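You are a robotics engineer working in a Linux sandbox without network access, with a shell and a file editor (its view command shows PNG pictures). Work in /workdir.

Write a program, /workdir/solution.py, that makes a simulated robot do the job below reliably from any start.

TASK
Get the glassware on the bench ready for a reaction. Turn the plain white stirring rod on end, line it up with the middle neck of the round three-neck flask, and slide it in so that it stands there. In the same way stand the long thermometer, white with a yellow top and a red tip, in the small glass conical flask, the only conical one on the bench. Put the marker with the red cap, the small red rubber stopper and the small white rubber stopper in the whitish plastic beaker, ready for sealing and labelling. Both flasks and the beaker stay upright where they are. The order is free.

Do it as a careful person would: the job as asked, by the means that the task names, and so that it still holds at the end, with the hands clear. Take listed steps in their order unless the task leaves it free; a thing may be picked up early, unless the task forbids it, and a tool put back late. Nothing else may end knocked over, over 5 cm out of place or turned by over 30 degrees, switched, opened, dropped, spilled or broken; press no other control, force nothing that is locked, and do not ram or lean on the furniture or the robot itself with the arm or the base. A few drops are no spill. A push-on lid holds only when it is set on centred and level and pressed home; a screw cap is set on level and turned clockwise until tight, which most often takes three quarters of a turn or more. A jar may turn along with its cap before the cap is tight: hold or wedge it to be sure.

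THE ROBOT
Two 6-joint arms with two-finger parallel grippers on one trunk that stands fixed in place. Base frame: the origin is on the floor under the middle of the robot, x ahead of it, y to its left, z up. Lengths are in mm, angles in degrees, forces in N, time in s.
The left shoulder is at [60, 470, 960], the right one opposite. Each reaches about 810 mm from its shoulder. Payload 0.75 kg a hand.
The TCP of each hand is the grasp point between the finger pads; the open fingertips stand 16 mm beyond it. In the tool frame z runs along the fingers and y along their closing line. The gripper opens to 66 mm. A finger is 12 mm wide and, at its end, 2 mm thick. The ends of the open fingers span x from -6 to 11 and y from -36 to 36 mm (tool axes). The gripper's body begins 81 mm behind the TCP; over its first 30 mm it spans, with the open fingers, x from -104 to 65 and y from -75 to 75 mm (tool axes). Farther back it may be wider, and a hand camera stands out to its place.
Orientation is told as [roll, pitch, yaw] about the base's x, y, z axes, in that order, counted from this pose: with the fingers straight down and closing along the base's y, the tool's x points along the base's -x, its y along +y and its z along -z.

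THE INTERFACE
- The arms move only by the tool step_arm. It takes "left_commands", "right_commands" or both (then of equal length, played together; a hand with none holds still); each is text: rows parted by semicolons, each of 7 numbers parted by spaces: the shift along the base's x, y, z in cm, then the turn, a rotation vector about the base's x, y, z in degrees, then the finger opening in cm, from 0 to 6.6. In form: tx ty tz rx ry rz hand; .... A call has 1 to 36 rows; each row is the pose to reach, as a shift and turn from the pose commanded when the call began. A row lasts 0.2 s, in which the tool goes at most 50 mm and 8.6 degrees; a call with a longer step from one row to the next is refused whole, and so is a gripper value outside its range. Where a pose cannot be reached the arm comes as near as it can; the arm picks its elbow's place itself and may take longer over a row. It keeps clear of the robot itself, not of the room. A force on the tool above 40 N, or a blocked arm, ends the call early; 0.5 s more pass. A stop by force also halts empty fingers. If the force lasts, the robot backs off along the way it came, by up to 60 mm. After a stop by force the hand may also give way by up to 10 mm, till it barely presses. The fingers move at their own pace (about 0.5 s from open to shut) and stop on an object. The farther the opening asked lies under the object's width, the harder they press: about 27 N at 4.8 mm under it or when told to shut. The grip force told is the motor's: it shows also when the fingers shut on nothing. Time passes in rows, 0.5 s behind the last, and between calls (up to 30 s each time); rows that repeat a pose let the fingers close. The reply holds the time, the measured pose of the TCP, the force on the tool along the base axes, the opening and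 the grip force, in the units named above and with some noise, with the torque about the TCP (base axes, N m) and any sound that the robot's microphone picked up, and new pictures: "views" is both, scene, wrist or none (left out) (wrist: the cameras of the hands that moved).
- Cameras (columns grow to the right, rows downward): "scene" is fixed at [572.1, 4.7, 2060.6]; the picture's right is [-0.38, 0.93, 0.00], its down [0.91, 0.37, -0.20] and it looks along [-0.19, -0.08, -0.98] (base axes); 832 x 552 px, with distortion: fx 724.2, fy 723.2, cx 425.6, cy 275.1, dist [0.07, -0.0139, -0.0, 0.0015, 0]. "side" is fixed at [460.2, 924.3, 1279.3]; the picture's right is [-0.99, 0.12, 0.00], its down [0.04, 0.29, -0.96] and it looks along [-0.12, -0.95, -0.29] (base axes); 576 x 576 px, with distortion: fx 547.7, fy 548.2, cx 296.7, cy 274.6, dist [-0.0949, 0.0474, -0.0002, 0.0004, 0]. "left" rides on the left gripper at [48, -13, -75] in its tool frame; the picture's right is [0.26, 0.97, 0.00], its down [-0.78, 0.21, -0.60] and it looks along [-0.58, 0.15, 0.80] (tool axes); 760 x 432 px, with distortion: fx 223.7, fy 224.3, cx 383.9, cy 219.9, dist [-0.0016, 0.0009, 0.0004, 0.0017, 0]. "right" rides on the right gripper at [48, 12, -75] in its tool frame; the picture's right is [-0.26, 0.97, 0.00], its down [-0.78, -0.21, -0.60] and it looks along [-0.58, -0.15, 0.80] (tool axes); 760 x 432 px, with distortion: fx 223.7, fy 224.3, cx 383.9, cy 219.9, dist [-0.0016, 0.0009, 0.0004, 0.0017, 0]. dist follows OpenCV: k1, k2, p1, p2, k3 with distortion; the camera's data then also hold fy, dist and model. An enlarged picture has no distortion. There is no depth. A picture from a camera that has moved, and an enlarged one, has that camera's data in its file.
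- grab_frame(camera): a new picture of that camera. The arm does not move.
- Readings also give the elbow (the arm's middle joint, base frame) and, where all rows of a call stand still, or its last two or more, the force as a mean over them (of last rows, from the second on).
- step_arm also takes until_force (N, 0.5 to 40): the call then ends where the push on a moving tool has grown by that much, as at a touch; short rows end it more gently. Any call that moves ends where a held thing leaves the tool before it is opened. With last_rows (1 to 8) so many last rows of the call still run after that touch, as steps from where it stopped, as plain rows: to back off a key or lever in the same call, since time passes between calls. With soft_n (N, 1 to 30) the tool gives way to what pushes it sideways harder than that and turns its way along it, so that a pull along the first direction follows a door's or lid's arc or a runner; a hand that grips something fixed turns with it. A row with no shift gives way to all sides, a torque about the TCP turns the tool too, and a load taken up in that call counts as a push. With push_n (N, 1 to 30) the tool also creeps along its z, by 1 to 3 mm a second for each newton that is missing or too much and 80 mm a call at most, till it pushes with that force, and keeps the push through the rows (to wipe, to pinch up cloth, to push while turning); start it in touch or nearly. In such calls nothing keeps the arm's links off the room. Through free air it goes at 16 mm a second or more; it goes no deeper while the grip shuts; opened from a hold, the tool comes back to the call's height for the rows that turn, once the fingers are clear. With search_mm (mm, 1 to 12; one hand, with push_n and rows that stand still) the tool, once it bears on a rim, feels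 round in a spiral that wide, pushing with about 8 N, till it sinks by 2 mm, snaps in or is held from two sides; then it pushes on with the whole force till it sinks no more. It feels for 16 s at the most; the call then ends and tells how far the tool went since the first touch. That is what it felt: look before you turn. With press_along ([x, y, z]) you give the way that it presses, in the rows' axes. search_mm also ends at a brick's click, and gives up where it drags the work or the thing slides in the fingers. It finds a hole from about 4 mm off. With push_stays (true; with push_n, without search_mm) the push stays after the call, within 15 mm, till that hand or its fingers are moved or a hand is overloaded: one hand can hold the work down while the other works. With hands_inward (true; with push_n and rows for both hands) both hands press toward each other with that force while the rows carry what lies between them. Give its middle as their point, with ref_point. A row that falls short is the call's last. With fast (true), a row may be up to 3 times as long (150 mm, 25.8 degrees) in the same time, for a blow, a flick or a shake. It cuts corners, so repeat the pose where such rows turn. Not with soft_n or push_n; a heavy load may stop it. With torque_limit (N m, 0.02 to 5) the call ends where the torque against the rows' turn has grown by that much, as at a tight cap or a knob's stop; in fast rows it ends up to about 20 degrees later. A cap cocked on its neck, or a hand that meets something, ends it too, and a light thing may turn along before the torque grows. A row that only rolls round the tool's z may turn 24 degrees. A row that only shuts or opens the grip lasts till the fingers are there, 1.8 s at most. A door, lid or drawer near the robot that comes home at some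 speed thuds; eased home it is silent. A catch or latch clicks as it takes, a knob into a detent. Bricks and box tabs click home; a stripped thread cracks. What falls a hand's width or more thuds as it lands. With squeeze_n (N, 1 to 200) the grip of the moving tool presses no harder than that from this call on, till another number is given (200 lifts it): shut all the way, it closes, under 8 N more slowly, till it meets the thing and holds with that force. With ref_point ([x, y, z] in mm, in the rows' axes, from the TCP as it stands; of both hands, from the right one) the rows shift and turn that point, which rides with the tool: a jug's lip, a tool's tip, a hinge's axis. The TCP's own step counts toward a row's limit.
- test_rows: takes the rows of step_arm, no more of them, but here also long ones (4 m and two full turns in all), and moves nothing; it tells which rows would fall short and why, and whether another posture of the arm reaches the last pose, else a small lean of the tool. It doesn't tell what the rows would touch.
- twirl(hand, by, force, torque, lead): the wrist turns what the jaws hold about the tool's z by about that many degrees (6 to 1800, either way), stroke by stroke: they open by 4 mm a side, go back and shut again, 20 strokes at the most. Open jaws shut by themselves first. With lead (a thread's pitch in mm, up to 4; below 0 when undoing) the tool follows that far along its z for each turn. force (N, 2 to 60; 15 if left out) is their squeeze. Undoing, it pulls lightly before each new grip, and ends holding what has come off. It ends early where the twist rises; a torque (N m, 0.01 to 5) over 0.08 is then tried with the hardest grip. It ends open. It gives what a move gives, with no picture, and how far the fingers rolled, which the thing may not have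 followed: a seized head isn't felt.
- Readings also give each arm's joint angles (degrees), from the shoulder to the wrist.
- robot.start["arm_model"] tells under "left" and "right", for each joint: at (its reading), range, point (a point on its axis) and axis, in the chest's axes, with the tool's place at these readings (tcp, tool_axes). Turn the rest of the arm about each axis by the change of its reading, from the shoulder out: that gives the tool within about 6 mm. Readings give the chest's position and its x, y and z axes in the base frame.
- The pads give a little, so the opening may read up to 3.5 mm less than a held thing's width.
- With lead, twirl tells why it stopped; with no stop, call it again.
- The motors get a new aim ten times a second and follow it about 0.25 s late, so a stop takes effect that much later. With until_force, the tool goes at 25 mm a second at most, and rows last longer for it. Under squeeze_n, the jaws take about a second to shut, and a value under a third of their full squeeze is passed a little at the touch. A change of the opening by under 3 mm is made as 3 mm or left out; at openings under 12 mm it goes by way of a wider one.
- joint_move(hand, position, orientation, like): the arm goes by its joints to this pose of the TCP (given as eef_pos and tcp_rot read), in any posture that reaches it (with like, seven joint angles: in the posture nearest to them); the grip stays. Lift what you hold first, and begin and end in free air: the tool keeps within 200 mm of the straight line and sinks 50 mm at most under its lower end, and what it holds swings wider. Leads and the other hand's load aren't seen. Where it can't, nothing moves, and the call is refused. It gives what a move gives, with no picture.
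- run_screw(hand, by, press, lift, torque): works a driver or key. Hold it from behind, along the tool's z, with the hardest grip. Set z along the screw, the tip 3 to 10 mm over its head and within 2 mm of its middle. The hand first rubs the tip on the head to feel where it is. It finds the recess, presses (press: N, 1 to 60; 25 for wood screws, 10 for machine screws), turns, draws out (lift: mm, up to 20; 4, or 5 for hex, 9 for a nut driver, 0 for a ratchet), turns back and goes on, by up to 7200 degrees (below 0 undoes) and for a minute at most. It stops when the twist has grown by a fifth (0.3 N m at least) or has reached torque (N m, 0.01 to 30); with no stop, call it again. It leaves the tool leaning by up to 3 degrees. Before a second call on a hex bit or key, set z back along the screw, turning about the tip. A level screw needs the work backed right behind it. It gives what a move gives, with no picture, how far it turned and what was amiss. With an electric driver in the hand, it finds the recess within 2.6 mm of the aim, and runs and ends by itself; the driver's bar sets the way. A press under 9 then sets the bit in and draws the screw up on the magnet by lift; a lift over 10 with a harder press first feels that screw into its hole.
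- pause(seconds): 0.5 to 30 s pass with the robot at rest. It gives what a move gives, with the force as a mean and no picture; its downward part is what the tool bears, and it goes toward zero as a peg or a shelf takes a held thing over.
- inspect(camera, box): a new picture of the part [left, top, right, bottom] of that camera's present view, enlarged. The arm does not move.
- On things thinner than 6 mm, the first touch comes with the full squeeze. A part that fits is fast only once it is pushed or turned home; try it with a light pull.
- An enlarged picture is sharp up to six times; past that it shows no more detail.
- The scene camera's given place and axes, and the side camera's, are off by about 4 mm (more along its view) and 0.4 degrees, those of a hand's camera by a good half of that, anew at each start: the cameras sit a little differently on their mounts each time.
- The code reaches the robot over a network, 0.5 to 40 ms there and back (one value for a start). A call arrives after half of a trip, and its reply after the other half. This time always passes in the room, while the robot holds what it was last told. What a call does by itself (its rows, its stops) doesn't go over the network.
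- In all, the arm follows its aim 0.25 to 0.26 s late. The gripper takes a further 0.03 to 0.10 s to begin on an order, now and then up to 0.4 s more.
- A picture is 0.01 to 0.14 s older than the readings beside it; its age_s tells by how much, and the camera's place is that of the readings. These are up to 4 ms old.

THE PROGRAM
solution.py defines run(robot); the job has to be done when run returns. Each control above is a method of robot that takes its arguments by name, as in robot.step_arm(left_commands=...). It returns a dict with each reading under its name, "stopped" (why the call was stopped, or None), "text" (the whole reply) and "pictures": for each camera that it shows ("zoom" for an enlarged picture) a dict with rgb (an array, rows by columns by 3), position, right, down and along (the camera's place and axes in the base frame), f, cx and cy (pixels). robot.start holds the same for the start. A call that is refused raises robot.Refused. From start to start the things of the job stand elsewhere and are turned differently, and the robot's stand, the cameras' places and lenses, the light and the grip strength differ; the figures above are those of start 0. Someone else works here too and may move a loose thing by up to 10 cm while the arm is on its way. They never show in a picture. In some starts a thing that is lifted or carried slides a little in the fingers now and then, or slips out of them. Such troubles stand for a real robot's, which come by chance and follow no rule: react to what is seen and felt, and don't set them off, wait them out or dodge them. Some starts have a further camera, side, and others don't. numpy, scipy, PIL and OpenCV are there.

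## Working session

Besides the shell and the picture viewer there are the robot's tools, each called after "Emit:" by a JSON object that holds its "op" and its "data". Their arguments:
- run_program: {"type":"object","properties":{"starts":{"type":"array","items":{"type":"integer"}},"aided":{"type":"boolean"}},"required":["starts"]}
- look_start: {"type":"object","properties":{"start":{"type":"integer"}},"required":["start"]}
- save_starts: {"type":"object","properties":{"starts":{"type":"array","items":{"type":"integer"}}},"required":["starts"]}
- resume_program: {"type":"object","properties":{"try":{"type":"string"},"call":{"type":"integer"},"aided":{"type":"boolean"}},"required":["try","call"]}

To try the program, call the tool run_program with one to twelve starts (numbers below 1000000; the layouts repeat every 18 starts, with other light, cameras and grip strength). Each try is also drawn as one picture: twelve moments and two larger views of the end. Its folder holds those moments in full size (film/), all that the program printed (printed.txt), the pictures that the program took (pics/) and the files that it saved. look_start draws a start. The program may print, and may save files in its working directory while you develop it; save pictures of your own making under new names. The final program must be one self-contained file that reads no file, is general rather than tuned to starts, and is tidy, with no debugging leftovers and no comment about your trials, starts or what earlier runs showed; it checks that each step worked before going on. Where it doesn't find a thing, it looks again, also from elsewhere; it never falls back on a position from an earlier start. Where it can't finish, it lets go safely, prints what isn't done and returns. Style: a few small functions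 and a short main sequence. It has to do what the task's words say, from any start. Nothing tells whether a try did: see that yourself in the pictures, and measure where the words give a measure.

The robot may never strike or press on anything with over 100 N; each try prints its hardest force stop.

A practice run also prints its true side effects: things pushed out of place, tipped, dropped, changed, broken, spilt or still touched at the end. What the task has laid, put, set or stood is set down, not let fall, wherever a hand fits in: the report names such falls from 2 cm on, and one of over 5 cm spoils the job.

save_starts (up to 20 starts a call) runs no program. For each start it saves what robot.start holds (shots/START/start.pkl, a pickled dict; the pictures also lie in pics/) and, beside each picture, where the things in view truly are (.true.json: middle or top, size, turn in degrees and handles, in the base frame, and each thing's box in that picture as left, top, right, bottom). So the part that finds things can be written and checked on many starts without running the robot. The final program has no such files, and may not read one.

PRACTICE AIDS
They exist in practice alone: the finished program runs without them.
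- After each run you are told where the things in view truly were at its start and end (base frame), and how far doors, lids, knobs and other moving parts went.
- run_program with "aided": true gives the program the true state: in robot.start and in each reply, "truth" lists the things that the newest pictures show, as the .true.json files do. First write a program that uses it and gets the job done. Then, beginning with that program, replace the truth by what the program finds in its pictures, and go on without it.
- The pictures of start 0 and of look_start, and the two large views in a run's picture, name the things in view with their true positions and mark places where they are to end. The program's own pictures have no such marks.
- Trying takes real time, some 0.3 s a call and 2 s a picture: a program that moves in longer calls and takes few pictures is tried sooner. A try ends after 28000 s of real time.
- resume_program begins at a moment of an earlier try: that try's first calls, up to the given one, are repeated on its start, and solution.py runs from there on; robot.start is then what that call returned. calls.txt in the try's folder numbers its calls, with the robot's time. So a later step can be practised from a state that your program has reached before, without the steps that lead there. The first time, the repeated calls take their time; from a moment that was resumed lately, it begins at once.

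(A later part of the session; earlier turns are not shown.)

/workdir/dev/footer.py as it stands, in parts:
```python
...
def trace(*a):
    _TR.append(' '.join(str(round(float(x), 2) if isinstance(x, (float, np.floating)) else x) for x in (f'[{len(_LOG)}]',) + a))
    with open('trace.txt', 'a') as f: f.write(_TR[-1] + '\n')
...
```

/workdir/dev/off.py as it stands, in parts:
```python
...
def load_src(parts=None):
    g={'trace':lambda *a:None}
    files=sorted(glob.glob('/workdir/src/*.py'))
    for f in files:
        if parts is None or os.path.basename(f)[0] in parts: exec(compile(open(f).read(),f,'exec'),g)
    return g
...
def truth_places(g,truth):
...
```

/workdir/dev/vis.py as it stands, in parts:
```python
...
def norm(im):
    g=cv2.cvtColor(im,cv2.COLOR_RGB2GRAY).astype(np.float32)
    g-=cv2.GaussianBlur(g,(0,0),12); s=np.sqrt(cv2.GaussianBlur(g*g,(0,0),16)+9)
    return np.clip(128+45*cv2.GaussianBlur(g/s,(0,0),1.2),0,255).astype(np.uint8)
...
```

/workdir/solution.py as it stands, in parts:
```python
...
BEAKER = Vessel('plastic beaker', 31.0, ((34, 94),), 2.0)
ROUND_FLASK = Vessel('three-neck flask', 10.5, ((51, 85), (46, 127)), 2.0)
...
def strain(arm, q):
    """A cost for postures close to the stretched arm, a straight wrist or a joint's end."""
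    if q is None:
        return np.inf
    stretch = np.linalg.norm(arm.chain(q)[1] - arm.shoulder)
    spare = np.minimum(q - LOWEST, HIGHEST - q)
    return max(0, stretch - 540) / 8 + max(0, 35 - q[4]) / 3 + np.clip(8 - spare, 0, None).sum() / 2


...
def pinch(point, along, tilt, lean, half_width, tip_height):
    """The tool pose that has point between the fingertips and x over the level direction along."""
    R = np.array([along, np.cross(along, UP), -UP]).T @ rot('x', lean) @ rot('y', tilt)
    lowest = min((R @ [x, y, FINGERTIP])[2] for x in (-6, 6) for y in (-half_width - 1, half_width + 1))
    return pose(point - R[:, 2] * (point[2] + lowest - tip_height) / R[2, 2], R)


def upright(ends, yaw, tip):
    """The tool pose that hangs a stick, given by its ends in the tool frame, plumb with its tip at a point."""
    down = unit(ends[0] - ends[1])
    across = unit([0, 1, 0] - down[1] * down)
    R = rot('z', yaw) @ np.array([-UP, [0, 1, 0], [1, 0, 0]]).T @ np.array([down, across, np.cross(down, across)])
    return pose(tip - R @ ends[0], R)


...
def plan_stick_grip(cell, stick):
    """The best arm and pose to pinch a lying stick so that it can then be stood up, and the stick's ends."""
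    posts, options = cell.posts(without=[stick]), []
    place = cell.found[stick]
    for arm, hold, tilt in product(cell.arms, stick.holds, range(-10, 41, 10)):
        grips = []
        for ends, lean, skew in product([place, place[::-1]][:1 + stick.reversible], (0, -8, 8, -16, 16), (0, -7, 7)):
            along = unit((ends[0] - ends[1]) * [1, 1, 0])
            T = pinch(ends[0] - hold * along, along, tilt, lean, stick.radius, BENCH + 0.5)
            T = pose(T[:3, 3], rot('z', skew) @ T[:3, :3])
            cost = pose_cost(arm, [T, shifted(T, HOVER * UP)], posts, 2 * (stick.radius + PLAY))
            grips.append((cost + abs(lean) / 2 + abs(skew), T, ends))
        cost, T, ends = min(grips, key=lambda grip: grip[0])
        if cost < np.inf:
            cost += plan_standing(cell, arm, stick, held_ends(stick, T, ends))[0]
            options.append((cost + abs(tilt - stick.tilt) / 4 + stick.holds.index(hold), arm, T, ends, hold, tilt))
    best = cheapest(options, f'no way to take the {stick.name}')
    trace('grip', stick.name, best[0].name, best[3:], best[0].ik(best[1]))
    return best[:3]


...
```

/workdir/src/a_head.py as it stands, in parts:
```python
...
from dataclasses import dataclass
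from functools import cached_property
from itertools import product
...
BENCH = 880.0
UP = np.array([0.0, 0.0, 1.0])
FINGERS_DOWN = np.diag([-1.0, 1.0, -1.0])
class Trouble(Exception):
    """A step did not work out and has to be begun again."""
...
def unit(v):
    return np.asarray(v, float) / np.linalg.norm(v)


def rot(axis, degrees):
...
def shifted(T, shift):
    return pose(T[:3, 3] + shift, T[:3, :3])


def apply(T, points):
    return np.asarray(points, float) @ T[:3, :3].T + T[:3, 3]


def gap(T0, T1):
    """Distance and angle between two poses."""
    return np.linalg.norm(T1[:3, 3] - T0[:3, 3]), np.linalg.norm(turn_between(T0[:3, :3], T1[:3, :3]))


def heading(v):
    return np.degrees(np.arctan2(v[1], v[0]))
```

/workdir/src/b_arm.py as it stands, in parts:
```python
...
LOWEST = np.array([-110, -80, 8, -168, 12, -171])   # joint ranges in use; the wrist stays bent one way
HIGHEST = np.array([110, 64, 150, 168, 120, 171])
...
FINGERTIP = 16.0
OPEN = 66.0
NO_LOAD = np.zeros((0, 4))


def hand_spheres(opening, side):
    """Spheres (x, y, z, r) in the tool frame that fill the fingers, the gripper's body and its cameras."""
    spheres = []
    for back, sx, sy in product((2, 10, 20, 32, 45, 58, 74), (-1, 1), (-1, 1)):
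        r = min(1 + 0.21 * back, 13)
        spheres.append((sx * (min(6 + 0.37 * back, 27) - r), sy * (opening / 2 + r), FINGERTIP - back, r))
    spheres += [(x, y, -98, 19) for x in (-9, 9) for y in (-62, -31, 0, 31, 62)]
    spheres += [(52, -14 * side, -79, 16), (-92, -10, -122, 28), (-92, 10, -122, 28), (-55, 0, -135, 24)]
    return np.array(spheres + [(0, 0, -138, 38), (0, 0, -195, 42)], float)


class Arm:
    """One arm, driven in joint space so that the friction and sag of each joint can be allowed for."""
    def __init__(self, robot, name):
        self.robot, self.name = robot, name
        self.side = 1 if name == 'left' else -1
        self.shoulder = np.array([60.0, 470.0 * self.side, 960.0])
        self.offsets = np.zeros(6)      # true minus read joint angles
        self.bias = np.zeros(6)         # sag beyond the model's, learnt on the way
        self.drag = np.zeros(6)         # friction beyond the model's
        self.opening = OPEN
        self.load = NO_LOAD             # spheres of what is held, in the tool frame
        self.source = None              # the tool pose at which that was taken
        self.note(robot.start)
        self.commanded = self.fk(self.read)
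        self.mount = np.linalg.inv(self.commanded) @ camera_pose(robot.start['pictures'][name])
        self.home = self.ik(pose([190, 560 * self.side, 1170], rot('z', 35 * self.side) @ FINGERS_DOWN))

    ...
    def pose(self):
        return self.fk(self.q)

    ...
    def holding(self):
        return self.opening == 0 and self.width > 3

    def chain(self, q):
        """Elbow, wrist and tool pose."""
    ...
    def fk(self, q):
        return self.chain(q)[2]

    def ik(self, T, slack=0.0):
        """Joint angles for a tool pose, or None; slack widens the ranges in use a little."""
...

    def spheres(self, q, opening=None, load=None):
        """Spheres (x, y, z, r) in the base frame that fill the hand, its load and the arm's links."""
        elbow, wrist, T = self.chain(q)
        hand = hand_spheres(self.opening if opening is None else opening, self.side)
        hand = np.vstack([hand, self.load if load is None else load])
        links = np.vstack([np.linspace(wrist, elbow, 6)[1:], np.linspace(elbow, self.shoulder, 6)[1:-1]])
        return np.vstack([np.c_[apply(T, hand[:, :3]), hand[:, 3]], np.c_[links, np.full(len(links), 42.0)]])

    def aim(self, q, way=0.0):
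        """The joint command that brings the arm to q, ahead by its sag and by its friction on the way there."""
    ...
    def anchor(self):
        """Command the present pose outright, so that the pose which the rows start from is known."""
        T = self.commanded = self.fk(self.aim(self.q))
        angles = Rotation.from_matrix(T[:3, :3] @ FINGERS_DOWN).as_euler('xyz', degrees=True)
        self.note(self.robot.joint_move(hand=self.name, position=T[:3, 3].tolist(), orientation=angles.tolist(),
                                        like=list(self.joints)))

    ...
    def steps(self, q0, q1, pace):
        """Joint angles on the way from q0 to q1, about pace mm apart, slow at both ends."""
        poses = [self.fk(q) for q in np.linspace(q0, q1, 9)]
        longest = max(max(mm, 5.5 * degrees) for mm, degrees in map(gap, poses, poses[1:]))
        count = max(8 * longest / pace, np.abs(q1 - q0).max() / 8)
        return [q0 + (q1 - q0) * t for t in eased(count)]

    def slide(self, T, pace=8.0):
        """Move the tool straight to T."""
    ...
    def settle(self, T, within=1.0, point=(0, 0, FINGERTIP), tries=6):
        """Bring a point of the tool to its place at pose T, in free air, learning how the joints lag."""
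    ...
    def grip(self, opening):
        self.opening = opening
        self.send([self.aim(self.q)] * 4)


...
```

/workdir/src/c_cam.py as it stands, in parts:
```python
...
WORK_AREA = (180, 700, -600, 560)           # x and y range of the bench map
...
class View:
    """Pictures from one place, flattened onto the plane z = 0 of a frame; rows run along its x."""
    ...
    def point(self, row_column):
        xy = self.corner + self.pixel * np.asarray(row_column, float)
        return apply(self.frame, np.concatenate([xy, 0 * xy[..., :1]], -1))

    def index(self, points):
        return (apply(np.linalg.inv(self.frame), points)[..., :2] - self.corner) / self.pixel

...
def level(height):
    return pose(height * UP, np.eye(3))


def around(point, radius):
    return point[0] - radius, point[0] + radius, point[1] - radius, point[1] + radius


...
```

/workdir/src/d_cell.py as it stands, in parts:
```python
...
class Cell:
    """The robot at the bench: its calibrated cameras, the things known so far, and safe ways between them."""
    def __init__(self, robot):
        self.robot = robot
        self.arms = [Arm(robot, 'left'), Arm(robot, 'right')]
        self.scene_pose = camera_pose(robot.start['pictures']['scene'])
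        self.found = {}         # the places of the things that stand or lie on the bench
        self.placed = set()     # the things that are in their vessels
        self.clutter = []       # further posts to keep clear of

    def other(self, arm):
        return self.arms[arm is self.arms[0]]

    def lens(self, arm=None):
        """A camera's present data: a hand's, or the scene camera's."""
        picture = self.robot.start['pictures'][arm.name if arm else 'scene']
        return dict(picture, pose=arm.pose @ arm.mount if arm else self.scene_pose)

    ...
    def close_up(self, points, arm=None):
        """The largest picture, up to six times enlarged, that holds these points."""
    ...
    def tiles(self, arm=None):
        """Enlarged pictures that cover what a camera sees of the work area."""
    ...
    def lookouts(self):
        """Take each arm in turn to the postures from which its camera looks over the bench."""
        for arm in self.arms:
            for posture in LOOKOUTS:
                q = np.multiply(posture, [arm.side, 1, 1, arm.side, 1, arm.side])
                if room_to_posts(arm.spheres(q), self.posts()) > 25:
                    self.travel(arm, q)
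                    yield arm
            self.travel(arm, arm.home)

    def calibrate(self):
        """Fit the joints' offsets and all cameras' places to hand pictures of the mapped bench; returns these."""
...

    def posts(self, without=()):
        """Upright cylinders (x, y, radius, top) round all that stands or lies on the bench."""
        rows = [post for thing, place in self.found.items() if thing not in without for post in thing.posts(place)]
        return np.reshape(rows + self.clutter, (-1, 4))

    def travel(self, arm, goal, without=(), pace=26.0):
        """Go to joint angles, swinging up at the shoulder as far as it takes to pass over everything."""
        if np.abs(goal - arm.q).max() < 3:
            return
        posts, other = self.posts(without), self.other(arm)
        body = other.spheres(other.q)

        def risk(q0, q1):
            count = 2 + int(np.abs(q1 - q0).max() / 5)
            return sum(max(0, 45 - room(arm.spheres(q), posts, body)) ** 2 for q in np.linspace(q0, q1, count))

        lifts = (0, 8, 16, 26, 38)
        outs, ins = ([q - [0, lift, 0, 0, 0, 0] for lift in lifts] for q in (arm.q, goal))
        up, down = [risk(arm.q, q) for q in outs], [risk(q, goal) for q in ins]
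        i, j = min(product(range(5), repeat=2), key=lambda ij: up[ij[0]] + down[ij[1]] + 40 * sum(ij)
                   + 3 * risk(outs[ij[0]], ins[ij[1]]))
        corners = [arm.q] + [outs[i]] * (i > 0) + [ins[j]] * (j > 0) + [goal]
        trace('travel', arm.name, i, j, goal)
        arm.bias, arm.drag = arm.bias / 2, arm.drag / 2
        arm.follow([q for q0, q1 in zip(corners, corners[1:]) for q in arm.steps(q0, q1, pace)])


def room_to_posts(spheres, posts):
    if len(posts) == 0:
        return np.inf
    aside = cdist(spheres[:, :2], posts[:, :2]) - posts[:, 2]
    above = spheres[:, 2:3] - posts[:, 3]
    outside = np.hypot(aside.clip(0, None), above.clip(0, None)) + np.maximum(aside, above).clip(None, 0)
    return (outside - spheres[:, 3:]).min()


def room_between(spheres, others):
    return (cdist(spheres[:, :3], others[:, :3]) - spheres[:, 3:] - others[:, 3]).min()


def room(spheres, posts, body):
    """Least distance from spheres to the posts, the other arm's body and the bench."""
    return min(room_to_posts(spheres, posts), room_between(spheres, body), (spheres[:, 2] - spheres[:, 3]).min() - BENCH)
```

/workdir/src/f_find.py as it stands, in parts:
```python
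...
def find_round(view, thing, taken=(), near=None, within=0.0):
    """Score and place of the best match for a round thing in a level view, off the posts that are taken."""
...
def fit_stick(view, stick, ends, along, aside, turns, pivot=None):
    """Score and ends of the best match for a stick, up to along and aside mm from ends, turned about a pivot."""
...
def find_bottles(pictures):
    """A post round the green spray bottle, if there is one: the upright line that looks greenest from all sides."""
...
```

```bash
cd /workdir && cat > src/g_plan.py <<'E'
# ---------------------------------------------------------------- choosing grips and poses

HOVER = 45.0        # the hand looks from this height over its grip
PLAY = 9.0          # room between each open finger and the thing


def strain(arm, q):
    """A cost for postures close to the stretched arm, a straight wrist or a joint's end."""
    if q is None:
        return np.inf
    stretch = np.linalg.norm(arm.chain(q)[1] - arm.shoulder)
    spare = np.minimum(q - LOWEST, HIGHEST - q)
    return max(0, stretch - 540) / 8 + max(0, 35 - q[4]) / 3 + np.clip(8 - spare, 0, None).sum() / 2


def crowding(distance, enough=22.0, least=2.0):
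    return np.inf if distance < least else max(0.0, enough - distance) ** 2 / 20


def pose_cost(cell, arm, poses, posts, opening):
    """Strain and crowding at the worst of these poses; behind the flasks, glassware may stand unseen."""
    joints = [arm.ik(T) for T in poses]
    cost = max(strain(arm, q) for q in joints)
    if cost == np.inf:
        return cost
    spheres = np.vstack([arm.spheres(q, opening, NO_LOAD) for q in joints])
    body = spheres[spheres[:, 3] > 15]
    cost += max(0, -room_to_posts(spheres, [cell.back(35, 105)])) / 2
    return cost + crowding(min(room_to_posts(spheres, posts), (body[:, 2] - body[:, 3]).min() - BENCH))


def cheapest(options, complaint):
    best = min(options, key=lambda option: option[0], default=[np.inf])
    if best[0] == np.inf:
        raise Trouble(complaint)
    trace('cost', best[0])
    return best[1:]


def pinch(point, along, tilt, lean, half_width, tip_height):
    """The tool pose that has point between the fingertips and x over the level direction along."""
    R = np.array([along, np.cross(along, UP), -UP]).T @ rot('x', lean) @ rot('y', tilt)
    lowest = min((R @ [x, y, FINGERTIP])[2] for x in (-6, 6) for y in (-half_width - 1, half_width + 1))
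    return pose(point - R[:, 2] * (point[2] + lowest - tip_height) / R[2, 2], R)


def in_hand(T, place):
    """A thing's place in the tool frame once the fingers have shut on it and squared it."""
    return apply(np.linalg.inv(T), place) * [1, 0, 1]


def berth(cell, thing, height=None):
    """Where a thing is to be let go, or the point at some height over its vessel's mouth straight above that."""
    mouth = cell.found[thing.vessel]
    return np.r_[mouth[:2] + thing.berth[:2], BENCH + thing.berth[2] if height is None else mouth[2] + height]


def upright(ends, yaw, tip):
    """The tool pose that hangs a stick, given by its ends in the tool frame, plumb with its tip at a point."""
    down = unit(ends[0] - ends[1])
    across = unit([0, 1, 0] - down[1] * down)
    R = rot('z', yaw) @ np.array([-UP, [0, 1, 0], [1, 0, 0]]).T @ np.array([down, across, np.cross(down, across)])
    return pose(tip - R @ ends[0], R)


def standing_cost(cell, arm, stick, ends, yaw):
    """The cost of lowering a held stick into its vessel at this yaw, with the mouth in the scene camera's sight."""
    poses = [upright(ends, yaw, tip) for tip in (berth(cell, stick, HOVER), berth(cell, stick, -50), berth(cell, stick))]
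    cost = pose_cost(cell, arm, poses, cell.posts(without=[stick]), 2 * (stick.radius + PLAY))
    if cost < np.inf:
        sight = np.c_[np.linspace(cell.found[stick.vessel], cell.scene_pose[:3, 3], 60)[:25], np.zeros(25)]
        cost += crowding(room_between(arm.spheres(arm.ik(poses[0]), 10, NO_LOAD), sight), 15, -np.inf) / 8
    return cost


def standing_yaws(cell, arm, stick, ends):
    outward = heading(cell.found[stick.vessel] - arm.shoulder)
    return [(standing_cost(cell, arm, stick, ends, outward + yaw) + abs(yaw) / 30, outward + yaw)
            for yaw in range(-60, 61, 10)]


def plan_stick_grip(cell, stick):
    """The best arm and pose to pinch a lying stick so that it can then be stood up, and the stick's ends."""
    posts, options = cell.posts(without=[stick]), []
    place = cell.found[stick]
    for arm, hold, tilt in product(cell.arms, stick.holds, range(-10, 41, 10)):
        grips = []
        for ends, lean, skew in product([place, place[::-1]][:1 + stick.reversible], (0, -8, 8, -16, 16), (0, -7, 7)):
            along = unit((ends[0] - ends[1]) * [1, 1, 0])
            T = pinch(ends[0] - hold * along, along, tilt, lean, stick.radius, BENCH + 0.5)
            T = pose(T[:3, 3], rot('z', skew) @ T[:3, :3])
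            cost = pose_cost(cell, arm, [T, shifted(T, HOVER * UP)], posts, 2 * (stick.radius + PLAY))
            grips.append((cost + abs(lean) / 2 + abs(skew), T, ends))
        cost, T, ends = min(grips, key=lambda grip: grip[0])
        if cost < np.inf:
            cost += min(standing_yaws(cell, arm, stick, in_hand(T, ends)))[0]
            options.append((cost + abs(tilt - stick.tilt) / 4 + stick.holds.index(hold), arm, T, ends))
    return cheapest(options, f'there is no way to take the {stick.name}')


def dropping_poses(cell, arm, stopper, top):
    """Costs and tool poses that hold a stopper, whose top is a point of the tool, deepest in the beaker."""
    mouth, posts = cell.found[BEAKER], cell.posts(without=[stopper, BEAKER])
    rim = np.array([[*(mouth + rot('z', a) @ [32, 0, -1]), 1] for a in range(0, 360, 8)])
    outward, opening, options = heading(mouth - arm.shoulder), 2 * stopper.radius + 6, []
    for tilt, roll in product((0, 10, 20, 30, 40), range(-60, 61, 20)):
        R = rot('z', outward) @ rot('y', -tilt) @ FINGERS_DOWN @ rot('z', roll)
        for depth in range(24, -1, -3):
            T = pose(berth(cell, stopper, -depth) - R @ top, R)
            q = arm.ik(T)
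            if q is None or room_between(arm.spheres(q, opening, NO_LOAD), rim) > 3:
                cost = pose_cost(cell, arm, [T, shifted(T, 60 * UP)], posts, opening)
                options.append((cost + (24 - depth) / 2 + abs(roll) / 40, T))
                break
    return options


def plan_stopper_grip(cell, stopper):
    """The best arm and pose to pinch a stopper's cap, and the middle of its top."""
    posts, top, options = cell.posts(without=[stopper]), cell.found[stopper], []
    for arm in cell.arms:
        later = min((cost for cost, _ in dropping_poses(cell, arm, stopper, 5 * UP)), default=np.inf)
        for yaw, tilt in product(range(-160, 161, 20), (0, -10, 10, -20, 20, -30, 30)):
            along = rot('z', heading(top - arm.shoulder) + yaw) @ [-1, 0, 0]
            T = pinch(top - 3 * UP, along, tilt, 0, stopper.radius, BENCH + 4)
            cost = pose_cost(cell, arm, [T, shifted(T, HOVER * UP)], posts, 2 * (stopper.radius + PLAY))
            options.append((cost + later + abs(tilt) / 5 + abs(yaw) / 60, arm, T, top))
    return cheapest(options, f'there is no way to take the {stopper.name}')


def plan_watching(cell, worker, stick):
    """A posture from which the free hand's camera sees the held stick from the side, over its vessel's mouth."""
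    watcher, mouth, posts, options = cell.other(worker), cell.found[stick.vessel], cell.posts(), []
    body, others = worker.spheres(worker.q), cell.posts(without=[stick.vessel])
    for bearing, distance, dip in product(range(-40, 41, 10), (300, 350, 400, 450, 500), (20, 28, 36, 44)):
        R = rot('z', heading(mouth - watcher.shoulder) + bearing) @ rot('y', 90 + dip) @ rot('z', 90)
        camera = pose(mouth + 40 * UP - distance * R[:, 2], R)
        q = watcher.ik(camera @ np.linalg.inv(watcher.mount))
        if q is not None:
            sight = np.c_[np.linspace(camera[:3, 3], mouth, 25), np.full(25, 15.0)]
            cost = (strain(watcher, q) + crowding(room(watcher.spheres(q), posts, body), 90, 45) / 8
                    + crowding(room_to_posts(sight, others), 15, -np.inf) + distance / 50 + abs(dip - 36) / 4
                    + 30 * (1 - abs(unit(R[:, 2] * [1, 1, 0]) @ worker.pose[:3, 1])))
            options.append((cost, q))
    return cheapest(options, f'there is no place to watch the {stick.vessel.name} from')[0]
E
cat > src/h_look.py <<'E'
# ---------------------------------------------------------------- looking

def survey(cell, things, arm=None):
    """Note the places of those things that the scene camera, or a hand's, sees on the bench; returns them."""
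    area = around(cell.lens(arm)['pose'][:3, 3], 330) if arm else WORK_AREA
    view, unseen = View(cell.tiles(arm), level(BENCH + 5), area, 0.7), list(things)
    for thing in things:
        find = find_stick if isinstance(thing, Stick) else find_round
        score, place = find(view, thing, cell.posts(without=unseen, clutter=False))
        trace('survey', thing.name, score, np.ravel(place))
        if score > thing.sure:
            cell.found[thing] = place
            unseen.remove(thing)
    return [thing for thing in things if thing not in unseen]


def locate(cell, *wanted):
    """Find anew all that is still to be used; what is wanted now is also looked for with the hands' cameras."""
    loose = [thing for thing in JOB if thing not in cell.placed and all(thing is not arm.thing for arm in cell.arms)]
    vessels = [vessel for vessel in VESSELS if any(thing.vessel is vessel for thing in set(JOB) - cell.placed)]
    seen = survey(cell, vessels + list(BYSTANDERS) + loose)
    missing = [thing for thing in wanted if thing not in seen]
    if missing:
        for arm in cell.lookouts():
            seen += survey(cell, missing, arm)
            missing = [thing for thing in wanted if thing not in seen]
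            if not missing:
                return go_home(cell)
        raise Trouble(f'the {missing[0].name} is nowhere to be seen')


def look_before_taking(cell, arm, thing, place):
    """The thing's place as the hovering hand's own camera sees it."""
    if isinstance(thing, Stick):
        view = View([cell.picture(arm)], level(place[0, 2]), around(place.mean(axis=0), thing.length / 2 + 50))
        score, seen = fit_stick(view, thing, place, 15, 8, np.arange(-4, 4.1, 0.5))
    else:
        view = View([cell.picture(arm)], level(place[2]), around(place, 40))
        score, seen = find_round(view, thing, near=place, within=12)
    trace('hover', thing.name, score, np.ravel(seen - place))
    if score < 0.8 * thing.sure:
        raise Trouble(f'the {thing.name} is no longer where it was')
    return seen


def still_there(cell, vessel, arm):
    """Whether the scene camera or a hand's sees a vessel where it was found, or it has been found there twice."""
    mouth = cell.found[vessel]
    corners = [mouth + offset for offset in product((-70, 70), (-70, 70), (-vessel.height, 0))]
    for camera in (None, arm):
        view = View([cell.close_up(corners, camera)], level(mouth[2]), around(mouth, 110))
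        score, seen = find_round(view, vessel, near=mouth, within=12)
        trace('there', vessel.name, score, seen - mouth)
        if score > 0.6 * vessel.sure and np.linalg.norm(seen - mouth) < 4:
            return True
    cell.doubted.append(mouth)
    return any(np.linalg.norm(mouth - earlier) < 3 for earlier in cell.doubted[:-1])


def watch(cell, watcher, stick, ends, normal, pivot):
    """Score and ends of a stick that a hand's camera sees near given ends, in the plane through them with a normal."""
    along = unit(ends[1] - ends[0])
    frame = pose(ends[0], np.array([along, np.cross(normal, along), normal]).T)
    area = (-60, stick.length + 60, -90, 90)
    picture = cell.close_up(apply(frame, list(product(area[:2], area[2:], [0]))), watcher)
    view = View([picture], frame, area)
    _, ends = fit_stick(view, stick, ends, 30, 10, np.arange(-24, 24.1, 1), pivot)
    return fit_stick(view, stick, ends, 5, 2, np.arange(-0.8, 0.9, 0.2))


def look_at_held(cell, arm):
    """The ends of the held stick in the tool frame, as the free hand sees them."""
    T, stick = arm.pose, arm.thing
    score, ends = watch(cell, cell.other(arm), stick, apply(T, arm.held), T[:3, 1], apply(T, 10 * UP))
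    trace('held', stick.name, score, np.ravel(in_hand(T, ends) - arm.held))
    return in_hand(T, ends) if score > 0.25 else arm.held


def look_at_standing(cell, watcher, stick):
    """Whether a hand's camera sees a stick stand in its vessel."""
    normal = unit((cell.found[stick.vessel] - cell.lens(watcher)['pose'][:3, 3]) * [1, 1, 0])
    ends = berth(cell, stick) + np.outer([0, stick.length], UP)
    score, seen = watch(cell, watcher, stick, ends, normal, cell.found[stick.vessel])
    trace('standing', stick.name, score, np.ravel(seen - ends))
    return score > 0.1
E
cat > src/i_steps.py <<'E'
# ---------------------------------------------------------------- the steps

def go_home(cell):
    """Rise out of whatever each hand is in or beside, and clear the scene camera's view."""
    for arm in sorted(cell.arms, key=lambda arm: arm.holding):
        for _ in range(5):
            spheres = arm.spheres(arm.q)
            if min(room_to_posts(spheres, cell.posts()), (spheres[:, 2] - spheres[:, 3]).min() - BENCH - 20) < 8:
                arm.slide(shifted(arm.pose, 35 * UP), 6)
        if not arm.holding:
            arm.thing, arm.opening = None, OPEN
        cell.travel(arm, arm.home)


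def take(cell, thing):
    """Pinch a thing that lies on the bench and lift it; returns the arm that holds it."""
    arm, T, place = (plan_stick_grip if isinstance(thing, Stick) else plan_stopper_grip)(cell, thing)
    cell.travel(arm, arm.ik(shifted(T, HOVER * UP)))
    seen = look_before_taking(cell, arm, thing, place)
    T = shifted(T, np.reshape(seen - place, (-1, 3)).mean(axis=0))
    arm.opening = 2 * (thing.radius + PLAY)
    arm.slide(shifted(T, 30 * UP))
    arm.settle(shifted(T, 18 * UP))
    arm.slide(T, 4)
    trace('down', arm.pose[:3, 3] - T[:3, 3])
    arm.grip(0)
    trace('width', arm.width, arm.pose[:3, 3] - T[:3, 3])
    if not thing.radius < arm.width < 2 * thing.radius + 3:
        arm.grip(2 * (thing.radius + PLAY))
        raise Trouble(f'the fingers have missed the {thing.name}')
    del cell.found[thing]
    arm.thing, arm.held, arm.source = thing, in_hand(arm.pose, seen), arm.pose
    arm.slide(shifted(T, HOVER * UP))
    return arm


def put_back(cell, arm):
    """Lay the held thing down where it was taken."""
    above = shifted(arm.source, HOVER * UP)
    cell.travel(arm, arm.ik(above, slack=8))
    arm.settle(above, 3)
    arm.slide(shifted(arm.source, 2 * UP), 4)
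    arm.grip(2 * (arm.thing.radius + PLAY))
    go_home(cell)


def put_in_beaker(cell, arm):
    """Let the held stopper go inside the beaker's rim; False if the beaker has been moved."""
    stopper = arm.thing
    T, = cheapest(dropping_poses(cell, arm, stopper, arm.held), 'there is no way into the beaker')
    above = shifted(T, 60 * UP)
    cell.travel(arm, arm.ik(above))
    if not still_there(cell, BEAKER, arm):
        return False
    arm.settle(shifted(T, 40 * UP), 1.5)
    arm.slide(T, 5)
    trace('drop', apply(arm.pose, arm.held) - cell.found[BEAKER], arm.pose[:3, 3] - T[:3, 3], arm.width)
    arm.grip(2 * stopper.radius + 6)
    arm.thing = None
    arm.slide(above)
    trace('look', cell.picture(arm)['cx'])
    go_home(cell)
    if survey(cell, [stopper]):
        raise Trouble(f'the {stopper.name} has landed beside the beaker')
    return True


def line_up(cell, arm, yaw):
    """Hang the held stick plumb just over its berth, until the free hand sees that it lies still in the fingers."""
    stick, tip = arm.thing, berth(cell, arm.thing, 15)
    for turn_number in range(4):
        before, arm.held = arm.held, look_at_held(cell, arm)
        if turn_number and np.abs(arm.held - before).max() < 3:
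            break
        if standing_cost(cell, arm, stick, arm.held, yaw) == np.inf:
            raise Trouble(f'the {stick.name} has slid too far in the fingers')
        arm.slide(upright(arm.held, yaw, tip), 5)
    arm.settle(upright(arm.held, yaw, tip), 1.0, arm.held[0])


def lower(cell, arm, yaw):
    """Slide the held stick down into its vessel, stage by stage, until it is at its berth or rests on something."""
    stick = arm.thing
    for tip in np.linspace(berth(cell, stick, -12), berth(cell, stick), 5):
        T = upright(arm.held, yaw, tip)
        trace('truth', cell.picture()['cx'], 'tip', apply(arm.pose, arm.held[0]) - cell.found[stick.vessel])
        arm.slide(T, 3.5)
        height = apply(arm.pose, arm.held[0])[2]
        trace('lower', apply(arm.pose, arm.held[0]) - tip)
        if height > tip[2] + 6:
            if height > BENCH + 40:
                raise Trouble(f'the {stick.name} does not go into the {stick.vessel.name}')
            return
        if tip[2] > BENCH + 40:
            arm.settle(T, 2.0, arm.held[0], tries=2)


def stand_in_vessel(cell, arm):
    """Turn the held stick on end and stand it in its vessel; False if that has been moved."""
    stick, watcher = arm.thing, cell.other(arm)
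    yaw, = cheapest(standing_yaws(cell, arm, stick, arm.held), f'there is no way into the {stick.vessel.name}')
    cell.travel(arm, arm.ik(upright(arm.held, yaw, berth(cell, stick, HOVER))))
    cell.travel(watcher, plan_watching(cell, arm, stick))
    if not still_there(cell, stick.vessel, watcher):
        return False
    try:
        line_up(cell, arm, yaw)
        lower(cell, arm, yaw)
    except Trouble:
        if arm.holding:
            raise
    trace('truth', cell.picture()['cx'], 'tip', apply(arm.pose, arm.held[0]) - cell.found[stick.vessel])
    arm.grip(2 * (stick.radius + PLAY))
    arm.thing = None
    arm.slide(shifted(arm.pose, -(30 + stick.length / 4) * unit(arm.pose[:3, 2] * [1, 1, 0])), 6)
    cell.clutter.append((*cell.found[stick.vessel][:2], stick.length / 4, BENCH + stick.length + 20))
    if not look_at_standing(cell, watcher, stick):
        raise Trouble(f'the {stick.name} does not stand in the {stick.vessel.name}')
    go_home(cell)
    return True
E
cat > src/z_main.py <<'E'
# ---------------------------------------------------------------- the job

def prepare(cell):
    for arm in cell.arms:
        arm.anchor()
    go_home(cell)
    pictures = cell.calibrate()
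    cell.clutter = find_bottles(pictures + [cell.picture()])


def transfer(cell, thing):
    locate(cell, thing, thing.vessel)
    arm = take(cell, thing)
    put = stand_in_vessel if isinstance(thing, Stick) else put_in_beaker
    while not put(cell, arm):
        go_home(cell)
        locate(cell, thing.vessel)
    cell.placed.add(thing)


def let_go(cell):
    """Park both hands, empty."""
    go_home(cell)
    for arm in cell.arms:
        if arm.holding:
            put_back(cell, arm)


def succeeds(step, cell, *arguments):
    try:
        step(cell, *arguments)
    except (Trouble, cell.robot.Refused) as trouble:
        print(f'Trouble: {trouble}.')
        trace('TROUBLE', trouble)
        return False
    return True


def persist(step, cell, *arguments):
    """Try a step up to four times, clearing up after each failure."""
    for _ in range(4):
        if succeeds(step, cell, *arguments):
            return True
        any(succeeds(let_go, cell) for _ in range(3))
    return False


def run(robot):
    cv2.setNumThreads(1)
    cell = Cell(robot)
    if persist(prepare, cell):
        for thing in JOB:
            persist(transfer, cell, thing)
    for thing in JOB:
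        if thing not in cell.placed:
            print(f'Not done: the {thing.name} is not in the {thing.vessel.name}.')
E
python3 - <<'E'
def sub(f,a,b):
    s=open(f).read(); assert s.count(a)==1,(f,a,s.count(a)); open(f,'w').write(s.replace(a,b))
f='src/b_arm.py'
sub(f,"""        self.load = NO_LOAD             # spheres of what is held, in the tool frame
        self.source = None              # the tool pose at which that was taken
""","""        self.thing = self.held = self.source = None     # what is held, its place in the tool frame, where it was taken
""")
sub(f,"""    def spheres(self, q, opening=None, load=None):
        \"\"\"Spheres (x, y, z, r) in the base frame that fill the hand, its load and the arm's links.\"\"\"
""","""    def spheres(self, q, opening=None):
        \"\"\"Spheres (x, y, z, r) that fill the arm as it is now, or with this opening and empty.\"\"\"
""")
sub(f,"""        hand = hand_spheres(self.opening if opening is None else opening, self.side)
        hand = np.vstack([hand, self.load if load is None else load])
""","""        hand = hand_spheres(self.width if opening is None else opening, self.side)
        if self.holding and opening is None:
            hand = np.vstack([hand, self.thing.spheres(self.held)])
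""")
sub(f,"NO_LOAD = np.zeros((0, 4))\n","")
sub(f,"return self.opening == 0 and self.width > 3","return self.thing is not None and self.opening == 0 and self.width > 3")
sub(f,"def hand_spheres(","@lru_cache(maxsize=16)\ndef hand_spheres(")
sub('src/a_head.py',"import cached_property","import cached_property, lru_cache")
s=open('src/g_plan.py').read().replace(", NO_LOAD",""); open('src/g_plan.py','w').write(s)
f='src/d_cell.py'
sub(f,"""        self.clutter = []       # further posts to keep clear of
""","""        self.doubted = []       # places at which a second look did not show a vessel
        self.clutter = [(3200, 0, 3000, BENCH + 135)]   # further posts; at first, one over the whole bench
""")
s=open(f).read()
a=s.index("    def posts(self, without"); b=s.index("    def travel(")
s=s[:a]+'''    def back(self, behind, height):
        """A post so wide that it walls off the crowded back of the bench, some way behind the three-neck flask."""
        x, y = self.found.get(ROUND_FLASK, (WORK_AREA[1], 0))[:2]
        return x + behind + 9000, y, 9000, BENCH + height

    def posts(self, without=(), clutter=True):
        """Upright cylinders (x, y, radius, top) round all that stands or lies on the bench."""
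        rows = [post for thing, place in self.found.items() if thing not in without for post in thing.posts(place)]
        return np.array(rows + self.clutter * clutter + [self.back(145, 220)])

'''+s[b:]
s=s.replace("def travel(self, arm, goal, without=(), pace=26.0):","def travel(self, arm, goal):").replace("self.posts(without), self.other(arm)","self.posts(), self.other(arm)").replace("arm.steps(q0, q1, pace)","arm.steps(q0, q1, 28)")
s=s.replace("""    if len(posts) == 0:
        return np.inf
""","""    posts = np.asarray(posts)
""").replace("self.posts()) > 25:","self.posts()) > 12:")
open(f,'w').write(s)
E
grep -n "def travel" -A24 src/d_cell.py
```

```text
109:    def travel(self, arm, goal):
110-        """Go to joint angles, swinging up at the shoulder as far as it takes to pass over everything."""
111-        if np.abs(goal - arm.q).max() < 3:
112-            return
113-        posts, other = self.posts(), self.other(arm)
114-        body = other.spheres(other.q)
115-
116-        def risk(q0, q1):
117-            count = 2 + int(np.abs(q1 - q0).max() / 5)
118-            return sum(max(0, 45 - room(arm.spheres(q), posts, body)) ** 2 for q in np.linspace(q0, q1, count))
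119-
120-        lifts = (0, 8, 16, 26, 38)
121-        outs, ins = ([q - [0, lift, 0, 0, 0, 0] for lift in lifts] for q in (arm.q, goal))
122-        up, down = [risk(arm.q, q) for q in outs], [risk(q, goal) for q in ins]
123-        i, j = min(product(range(5), repeat=2), key=lambda ij: up[ij[0]] + down[ij[1]] + 40 * sum(ij)
124-                   + 3 * risk(outs[ij[0]], ins[ij[1]]))
125-        corners = [arm.q] + [outs[i]] * (i > 0) + [ins[j]] * (j > 0) + [goal]
126-        trace('travel', arm.name, i, j, goal)
127-        arm.bias, arm.drag = arm.bias / 2, arm.drag / 2
128-        arm.follow([q for q0, q1 in zip(corners, corners[1:]) for q in arm.steps(q0, q1, 28)])
129-
130-
131-def room_to_posts(spheres, posts):
132-    posts = np.asarray(posts)
133-    aside = cdist(spheres[:, :2], posts[:, :2]) - posts[:, 2]
```

```bash
cd /workdir && python3 - <<'E'
def sub(f,a,b):
    s=open(f).read(); assert s.count(a)==1,(f,a,s.count(a)); open(f,'w').write(s.replace(a,b))
sub('src/b_arm.py',"hand_spheres(self.width if opening is None else opening, self.side)","hand_spheres(opening or max(self.width, self.opening), self.side)")
f='src/d_cell.py'
sub(f,"""        self.placed = set()     # the things that are in their vessels
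""","""        self.lifted = set()     # the things that have left the bench and not been seen on it since
        self.placed = set()     # those of them that are known to be in their vessels
""")
sub(f,"""        return np.array(rows + self.clutter * clutter + [self.back(145, 220)])
""","""        standing = [(*self.found[thing.vessel][:2], thing.length / 4, BENCH + thing.length + 20)
                    for thing in self.lifted - self.held() if isinstance(thing, Stick)]
        return np.array(rows + (self.clutter + standing) * clutter + [self.back(145, 220)])
""")
sub(f,"""    def lens(self, arm=None):""","""    def held(self):
        return {arm.thing for arm in self.arms if arm.holding}

    def lens(self, arm=None):""")
f='src/h_look.py'
sub(f,"""            cell.found[thing] = place
""","""            cell.found[thing] = place
            cell.lifted.discard(thing)
""")
sub(f,"if thing not in cell.placed and all(thing is not arm.thing for arm in cell.arms)]","if thing not in cell.placed | cell.held()]")
f='src/i_steps.py'
sub(f,"    cell.clutter.append((*cell.found[stick.vessel][:2], stick.length / 4, BENCH + stick.length + 20))\n","")
sub(f,"    del cell.found[thing]\n","    del cell.found[thing]\n    cell.lifted.add(thing)\n")
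sub(f,"""    arm.grip(2 * (stick.radius + PLAY))
    arm.thing = None
""","""    arm.grip(2 * (stick.radius + PLAY))
""")
sub(f,"""    arm.grip(2 * stopper.radius + 6)
    arm.thing = None
""","""    arm.grip(2 * stopper.radius + 6)
""")
sub(f,"arm.thing, arm.opening = None, OPEN","arm.opening = OPEN")
s=open(f).read()
s=s.replace("""    arm.grip(0)
    trace('width'""","""    arm.thing = None
    arm.grip(0)
    trace('width'""") if False else s
open(f,'w').write(s)
E
cat > dev/mock.py <<'E'
"""kinematic dry run: python3 -m dev.mock first last [shake]"""
from dev.off import *
import time
g=load_src(); globals().update(g)
def clutter(o):
    x,y=o[:2]; P=[('cork',x,y-90,45,22),('tall',x+90,y-270,38,95),('small',x+100,y-370,32,76),('watch',x+80,y+260,40,11)]
    P+=[('bottle',x+70,y+380+d,26,225) for d in (-24,-12,0,12,24)]+[('cond',x+76,y-22+d,16,35) for d in range(-90,91,15)]
    P+=[('sponge',x+80+d,y-610,32,32) for d in (-20,0,20)]+[('rack',x+160+3000,0,3000,160),('stand',x+290+3000,0,3000,600)]
    return [(n,(a,b,r,BENCH+h)) for n,a,b,r,h in P]
def one(s,seed):
    rng=np.random.default_rng(seed*100+s)
    start=pickle.load(open(f'shots/{s}/start.pkl','rb'))
    pl=truth_places(g,[t for f in glob.glob(f'shots/{s}/pics/*.true.json') for t in json.load(open(f))['things']])
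    C=clutter(pl[ROUND_FLASK]); moved=''
    if seed:
        for _ in range(200):
            k=(JOB+VESSELS[1:])[rng.integers(7)]; p=pl[k]+rot('z',rng.uniform(0,360))@[rng.uniform(40,100),0,0]
            sp=k.spheres(p) if k in JOB else np.array([[*p[:2],885,36]])
            others=[c for _,c in C]+[q for t in pl if t is not k for q in t.posts(pl[t])]
            if room_to_posts(sp,others)>15 and p.reshape(-1,3)[:,0].mean()>pl[ROUND_FLASK][0]-240: pl[k]=p; moved=k.name; break
    state=dict(t=0,worst={},stage='',log=[],rows=(0,0))
    class Robot:
        Refused=KeyError
        def __init__(r): r.start=start
        def joint_move(r,**k): return dict(start)
    cells=[]
    oi=Cell.__init__
    def follow(arm,path):
        cell=cells[0]; state['t']+=0.2*(len(path)+5)+.5
        Ts=[arm.fk(a) for a in [arm.aim(arm.q)]+[arm.aim(q,w) for q,w in zip(path,np.clip(np.diff([arm.q,*path],axis=0)/0.06,-1,1))]]
        state['rows']=np.max([state['rows']]+[gap(a,b) for a,b in zip(Ts,Ts[1:])],axis=0)
        fn=sys._getframe(1).f_code.co_name; other=cell.other(arm); body=other.spheres(other.q)
        obs={}
        for n,c in C: obs.setdefault(n,[]).append(c)
        cur=state.get('thing')
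        for t in pl:
            if t in cell.placed:
                if isinstance(t,Stick): obs[t.name]=[(*pl[t.vessel][:2],t.length/5,BENCH+t.length)]
            elif fn=='travel' and t not in cell.lifted or (t is not cur and t is not getattr(cur,'vessel',0)): obs[t.name]=t.posts(pl[t])
        for q in path:
            sp=arm.spheres(q)
            r={n:room_to_posts(sp,p) for n,p in obs.items()}; r['arm']=room_between(sp,body)
            if fn=='travel': r['bench']=(sp[:,2]-sp[:,3]).min()-BENCH
            n=min(r,key=r.get); key=(state['stage'],fn)
            if r[n]<state['worst'].get(key,(999,))[0]: state['worst'][key]=(r[n],n)
        arm.read=path[-1]-arm.offsets
        if arm.opening: arm.width=arm.opening
    def grip(arm,o): arm.opening=o; arm.width=o or 2*state['thing'].radius-2; state['t']+=1.5
    def survey(cell,things,arm=None):
        seen=[t for t in things if t in pl and t not in cell.lifted]
        for t in seen: cell.found[t]=pl[t]
        cell.found[BYSTANDERS[0]]=pl[ROUND_FLASK]+[0,-90,0]
        return seen
    def calibrate(cell):
        cells.append(cell); state['stage']='cal'; list(cell.lookouts()); return []
    ot=g['take']
    def take(cell,thing):
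        state.update(thing=thing,stage=thing.name[:4]); state['log'].append('|'); return ot(cell,thing)
    def trace(*a):
        if a[0]=='cost': state['log'].append(f'{a[1]:.0f}')
    G=dict(g); g.update(trace=trace,survey=survey,take=take,look_before_taking=lambda c,a,t,p:p,still_there=lambda *a:True,look_at_held=lambda c,a:a.held,look_at_standing=lambda *a:True,
      find_bottles=lambda p:[(*(pl[ROUND_FLASK][:2]+[70,352]),45,BENCH+230)])
    Cell.__init__=lambda c,r:(oi(c,r),cells.append(c))[0]; Arm.follow=follow; Arm.grip=grip; Cell.calibrate=calibrate; Cell.picture=lambda *a:dict(cx=0)
    t=time.process_time(); g['run'](Robot()); g.update(G); Cell.__init__=oi
    print(s,seed,moved[:5],' '.join(state['log']),f"t{state['t']:.0f} cpu{time.process_time()-t:.0f}",state['rows'].round(),[f'{k[0]}.{k[1][:2]} {v[1][:6]} {v[0]:.0f}' for k,v in state['worst'].items() if v[0]<(20 if k[1]=='travel' else 8)],flush=True)
if __name__=='__main__':
    for seed in map(int,sys.argv[3:] or [0]):
        for s in range(int(sys.argv[1]),int(sys.argv[2])+1): one(s,seed)
E
(timeout 550 python3 -m dev.mock 0 8 > v/m0.txt 2>&1 & timeout 550 python3 -m dev.mock 9 17 > v/m1.txt 2>&1; wait); cat v/m0.txt v/m1.txt
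```

```text
Trouble: there is no way to take the red stopper.
Trouble: there is no way to take the red stopper.
Trouble: there is no way to take the red stopper.
Trouble: there is no way to take the red stopper.
Not done: the red stopper is not in the plastic beaker.
0 0  | | | | | 3 2 | 8 3 7 | 11 1 13 | 2 1 13 t420 cpu9 [30.  5.] ['whit.tr plasti 12']
Trouble: there is no way to take the red stopper.
Trouble: there is no way to take the red stopper.
Trouble: there is no way to take the red stopper.
Trouble: there is no way to take the red stopper.
Not done: the red stopper is not in the plastic beaker.
1 0  | | | | | 3 3 | 16 3 10 | 11 1 12 | 2 1 11 t426 cpu8 [35.  5.] ['whit.tr plasti 12']
2 0  | 25 13 | 8 5 | 9 2 7 | 2 1 12 | 2 1 8 t475 cpu7 [32.  5.] ['red .tr plasti 13', 'whit.tr plasti 13', 'mark.tr conica 9']
Trouble: there is no way to take the red stopper.
Trouble: there is no way to take the red stopper.
Trouble: there is no way to take the red stopper.
Trouble: there is no way to take the red stopper.
Not done: the red stopper is not in the plastic beaker.
3 0  | | | | | 4 2 | 6 5 8 | 3 1 14 | 2 1 11 t423 cpu6 [35.  5.] []
Trouble: there is no way to take the red stopper.
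Trouble: there is no way to take the red stopper.
Trouble: there is no way to take the red stopper.
Trouble: there is no way to take the red stopper.
Not done: the red stopper is not in the plastic beaker.
4 0  | | | | | 12 2 | 4 3 7 | 2 1 13 | 3 1 12 t425 cpu10 [29.  5.] ['whit.tr plasti 10']
5 0  | 9 2 | 2 2 | 4 3 7 | 2 1 14 | 4 1 14 t475 cpu10 [29.  5.] ['red .tr plasti 14', 'whit.tr plasti 16']
Trouble: there is no way to take the red stopper.
Trouble: there is no way to take the red stopper.
Trouble: there is no way to take the red stopper.
Trouble: there is no way to take the red stopper.
Not done: the red stopper is not in the plastic beaker.
6 0  | | | | | 2 2 | 17 6 7 | 2 1 14 | 2 1 12 t418 cpu9 [34.  5.] ['whit.tr plasti 17', 'mark.tr conica 19']
7 0  | 11 2 | 7 2 | 6 5 7 | 2 1 14 | 2 1 14 t475 cpu9 [34.  5.] ['red .tr plasti 14', 'whit.tr plasti 18']
Trouble: there is no way to take the red stopper.
Trouble: there is no way to take the red stopper.
Trouble: there is no way to take the red stopper.
Trouble: there is no way to take the red stopper.
Not done: the red stopper is not in the plastic beaker.
8 0  | | | | | 2 2 | 7 3 9 | 18 3 13 | 2 1 14 t443 cpu7 [31.  5.] ['whit.tr plasti 12', 'stir.tr three- 18']
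9 0  | 19 5 | 2 2 | 4 3 7 | 2 1 13 | 2 1 12 t467 cpu8 [31.  5.] ['red .tr plasti 15', 'whit.tr plasti 12']
10 0  | 22 6 | 4 3 | 4 3 8 | 2 1 13 | 3 2 10 t474 cpu7 [36.  5.] ['red .tr plasti 15', 'whit.tr plasti 13']
Trouble: there is no way to take the red stopper.
Trouble: there is no way to take the red stopper.
Trouble: there is no way to take the red stopper.
Trouble: there is no way to take the red stopper.
Not done: the red stopper is not in the plastic beaker.
11 0  | | | | | 4 4 | 4 3 7 | 7 1 10 | 8 1 11 t424 cpu7 [28.  5.] ['whit.tr plasti 12', 'ther.tr small 9', 'ther.sl small 4']
Trouble: there is no way to take the red stopper.
Trouble: there is no way to take the red stopper.
Trouble: there is no way to take the red stopper.
Trouble: there is no way to take the red stopper.
Not done: the red stopper is not in the plastic beaker.
12 0  | | | | | 2 2 | 7 3 7 | 2 1 14 | 2 1 12 t419 cpu7 [28.  5.] ['whit.tr plasti 16', 'stir.tr three- 17']
13 0  | 10 3 | 8 8 | 8 3 7 | 2 1 14 | 2 1 11 t472 cpu8 [28.  5.] ['red .tr plasti 13', 'whit.tr plasti 12', 'mark.tr conica 17']
14 0  | 23 6 | 10 4 | 12 2 7 | 5 1 14 | 2 1 14 t461 cpu10 [29.  5.] ['red .tr plasti 14', 'whit.tr plasti 14']
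15 0  | 15 5 | 12 5 | 4 3 10 | 12 1 12 | 2 1 12 t471 cpu10 [33.  5.] ['red .tr plasti 15', 'whit.tr three- 14']
16 0  | 11 5 | 5 5 | 4 3 7 | 3 1 10 | 2 1 14 t472 cpu9 [29.  5.] ['red .tr plasti 15', 'whit.tr plasti 14']
17 0  | 13 13 | 2 2 | 4 3 8 | 2 1 14 | 2 1 9 t477 cpu8 [28.  5.] ['whit.tr plasti 17', 'mark.tr conica 16']
```

```bash
cd /workdir && cat > t20.py <<'E'
from dev.off import *
import types
g=load_src();globals().update(g)
for s in (0,5,12):
    c=Cell(types.SimpleNamespace(start=pickle.load(open(f'shots/{s}/start.pkl','rb'))));c.clutter=[]
    c.found=truth_places(g,[t for f in glob.glob(f'shots/{s}/pics/*.true.json') for t in json.load(open(f))['things']])
    m=c.found[BEAKER]; rim=np.array([[*(m + rot('z', a) @ [32, 0, -1]), 1] for a in range(0, 360, 8)])
    for k in JOB[:2]:
      for arm in c.arms:
        o=sorted(dropping_poses(c,arm,k,5*UP),key=lambda o:o[0])
        if o and o[0][0]<np.inf:
            T=o[0][1]; print(s,k.name,arm.name,round(o[0][0],1),apply(T,5*UP)-m,'tilt',np.degrees(np.arccos(-T[2,2])).round(),room_between(arm.spheres(arm.ik(T),27),rim))
E
python3 t20.py
```

```text
0 red stopper right 2.1 [ 12.  -5. -24.] tilt 40.0 3.511930361089073
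0 white stopper left 2.4 [-12.  -5. -24.] tilt 40.0 7.5397027636029
0 white stopper right 2.4 [-12.  -5. -24.] tilt 30.0 5.131690012404256
5 red stopper left 15.2 [12. -5.  0.] tilt 20.0 3.018057651670235
5 red stopper right 2.1 [ 12.  -5. -24.] tilt 40.0 4.65513191660478
5 white stopper left 1.5 [-12.  -5. -24.] tilt 30.0 4.200896576582254
5 white stopper right 2.7 [-12.  -5. -24.] tilt 30.0 5.841878957724415
12 red stopper right 2.0 [ 12.  -5. -24.] tilt 40.0 4.1322571613024675
12 white stopper left 1.5 [-12.  -5. -24.] tilt 30.0 4.461042427993425
12 white stopper right 2.9 [-12.  -5. -24.] tilt 30.0 5.4190718550713655
```

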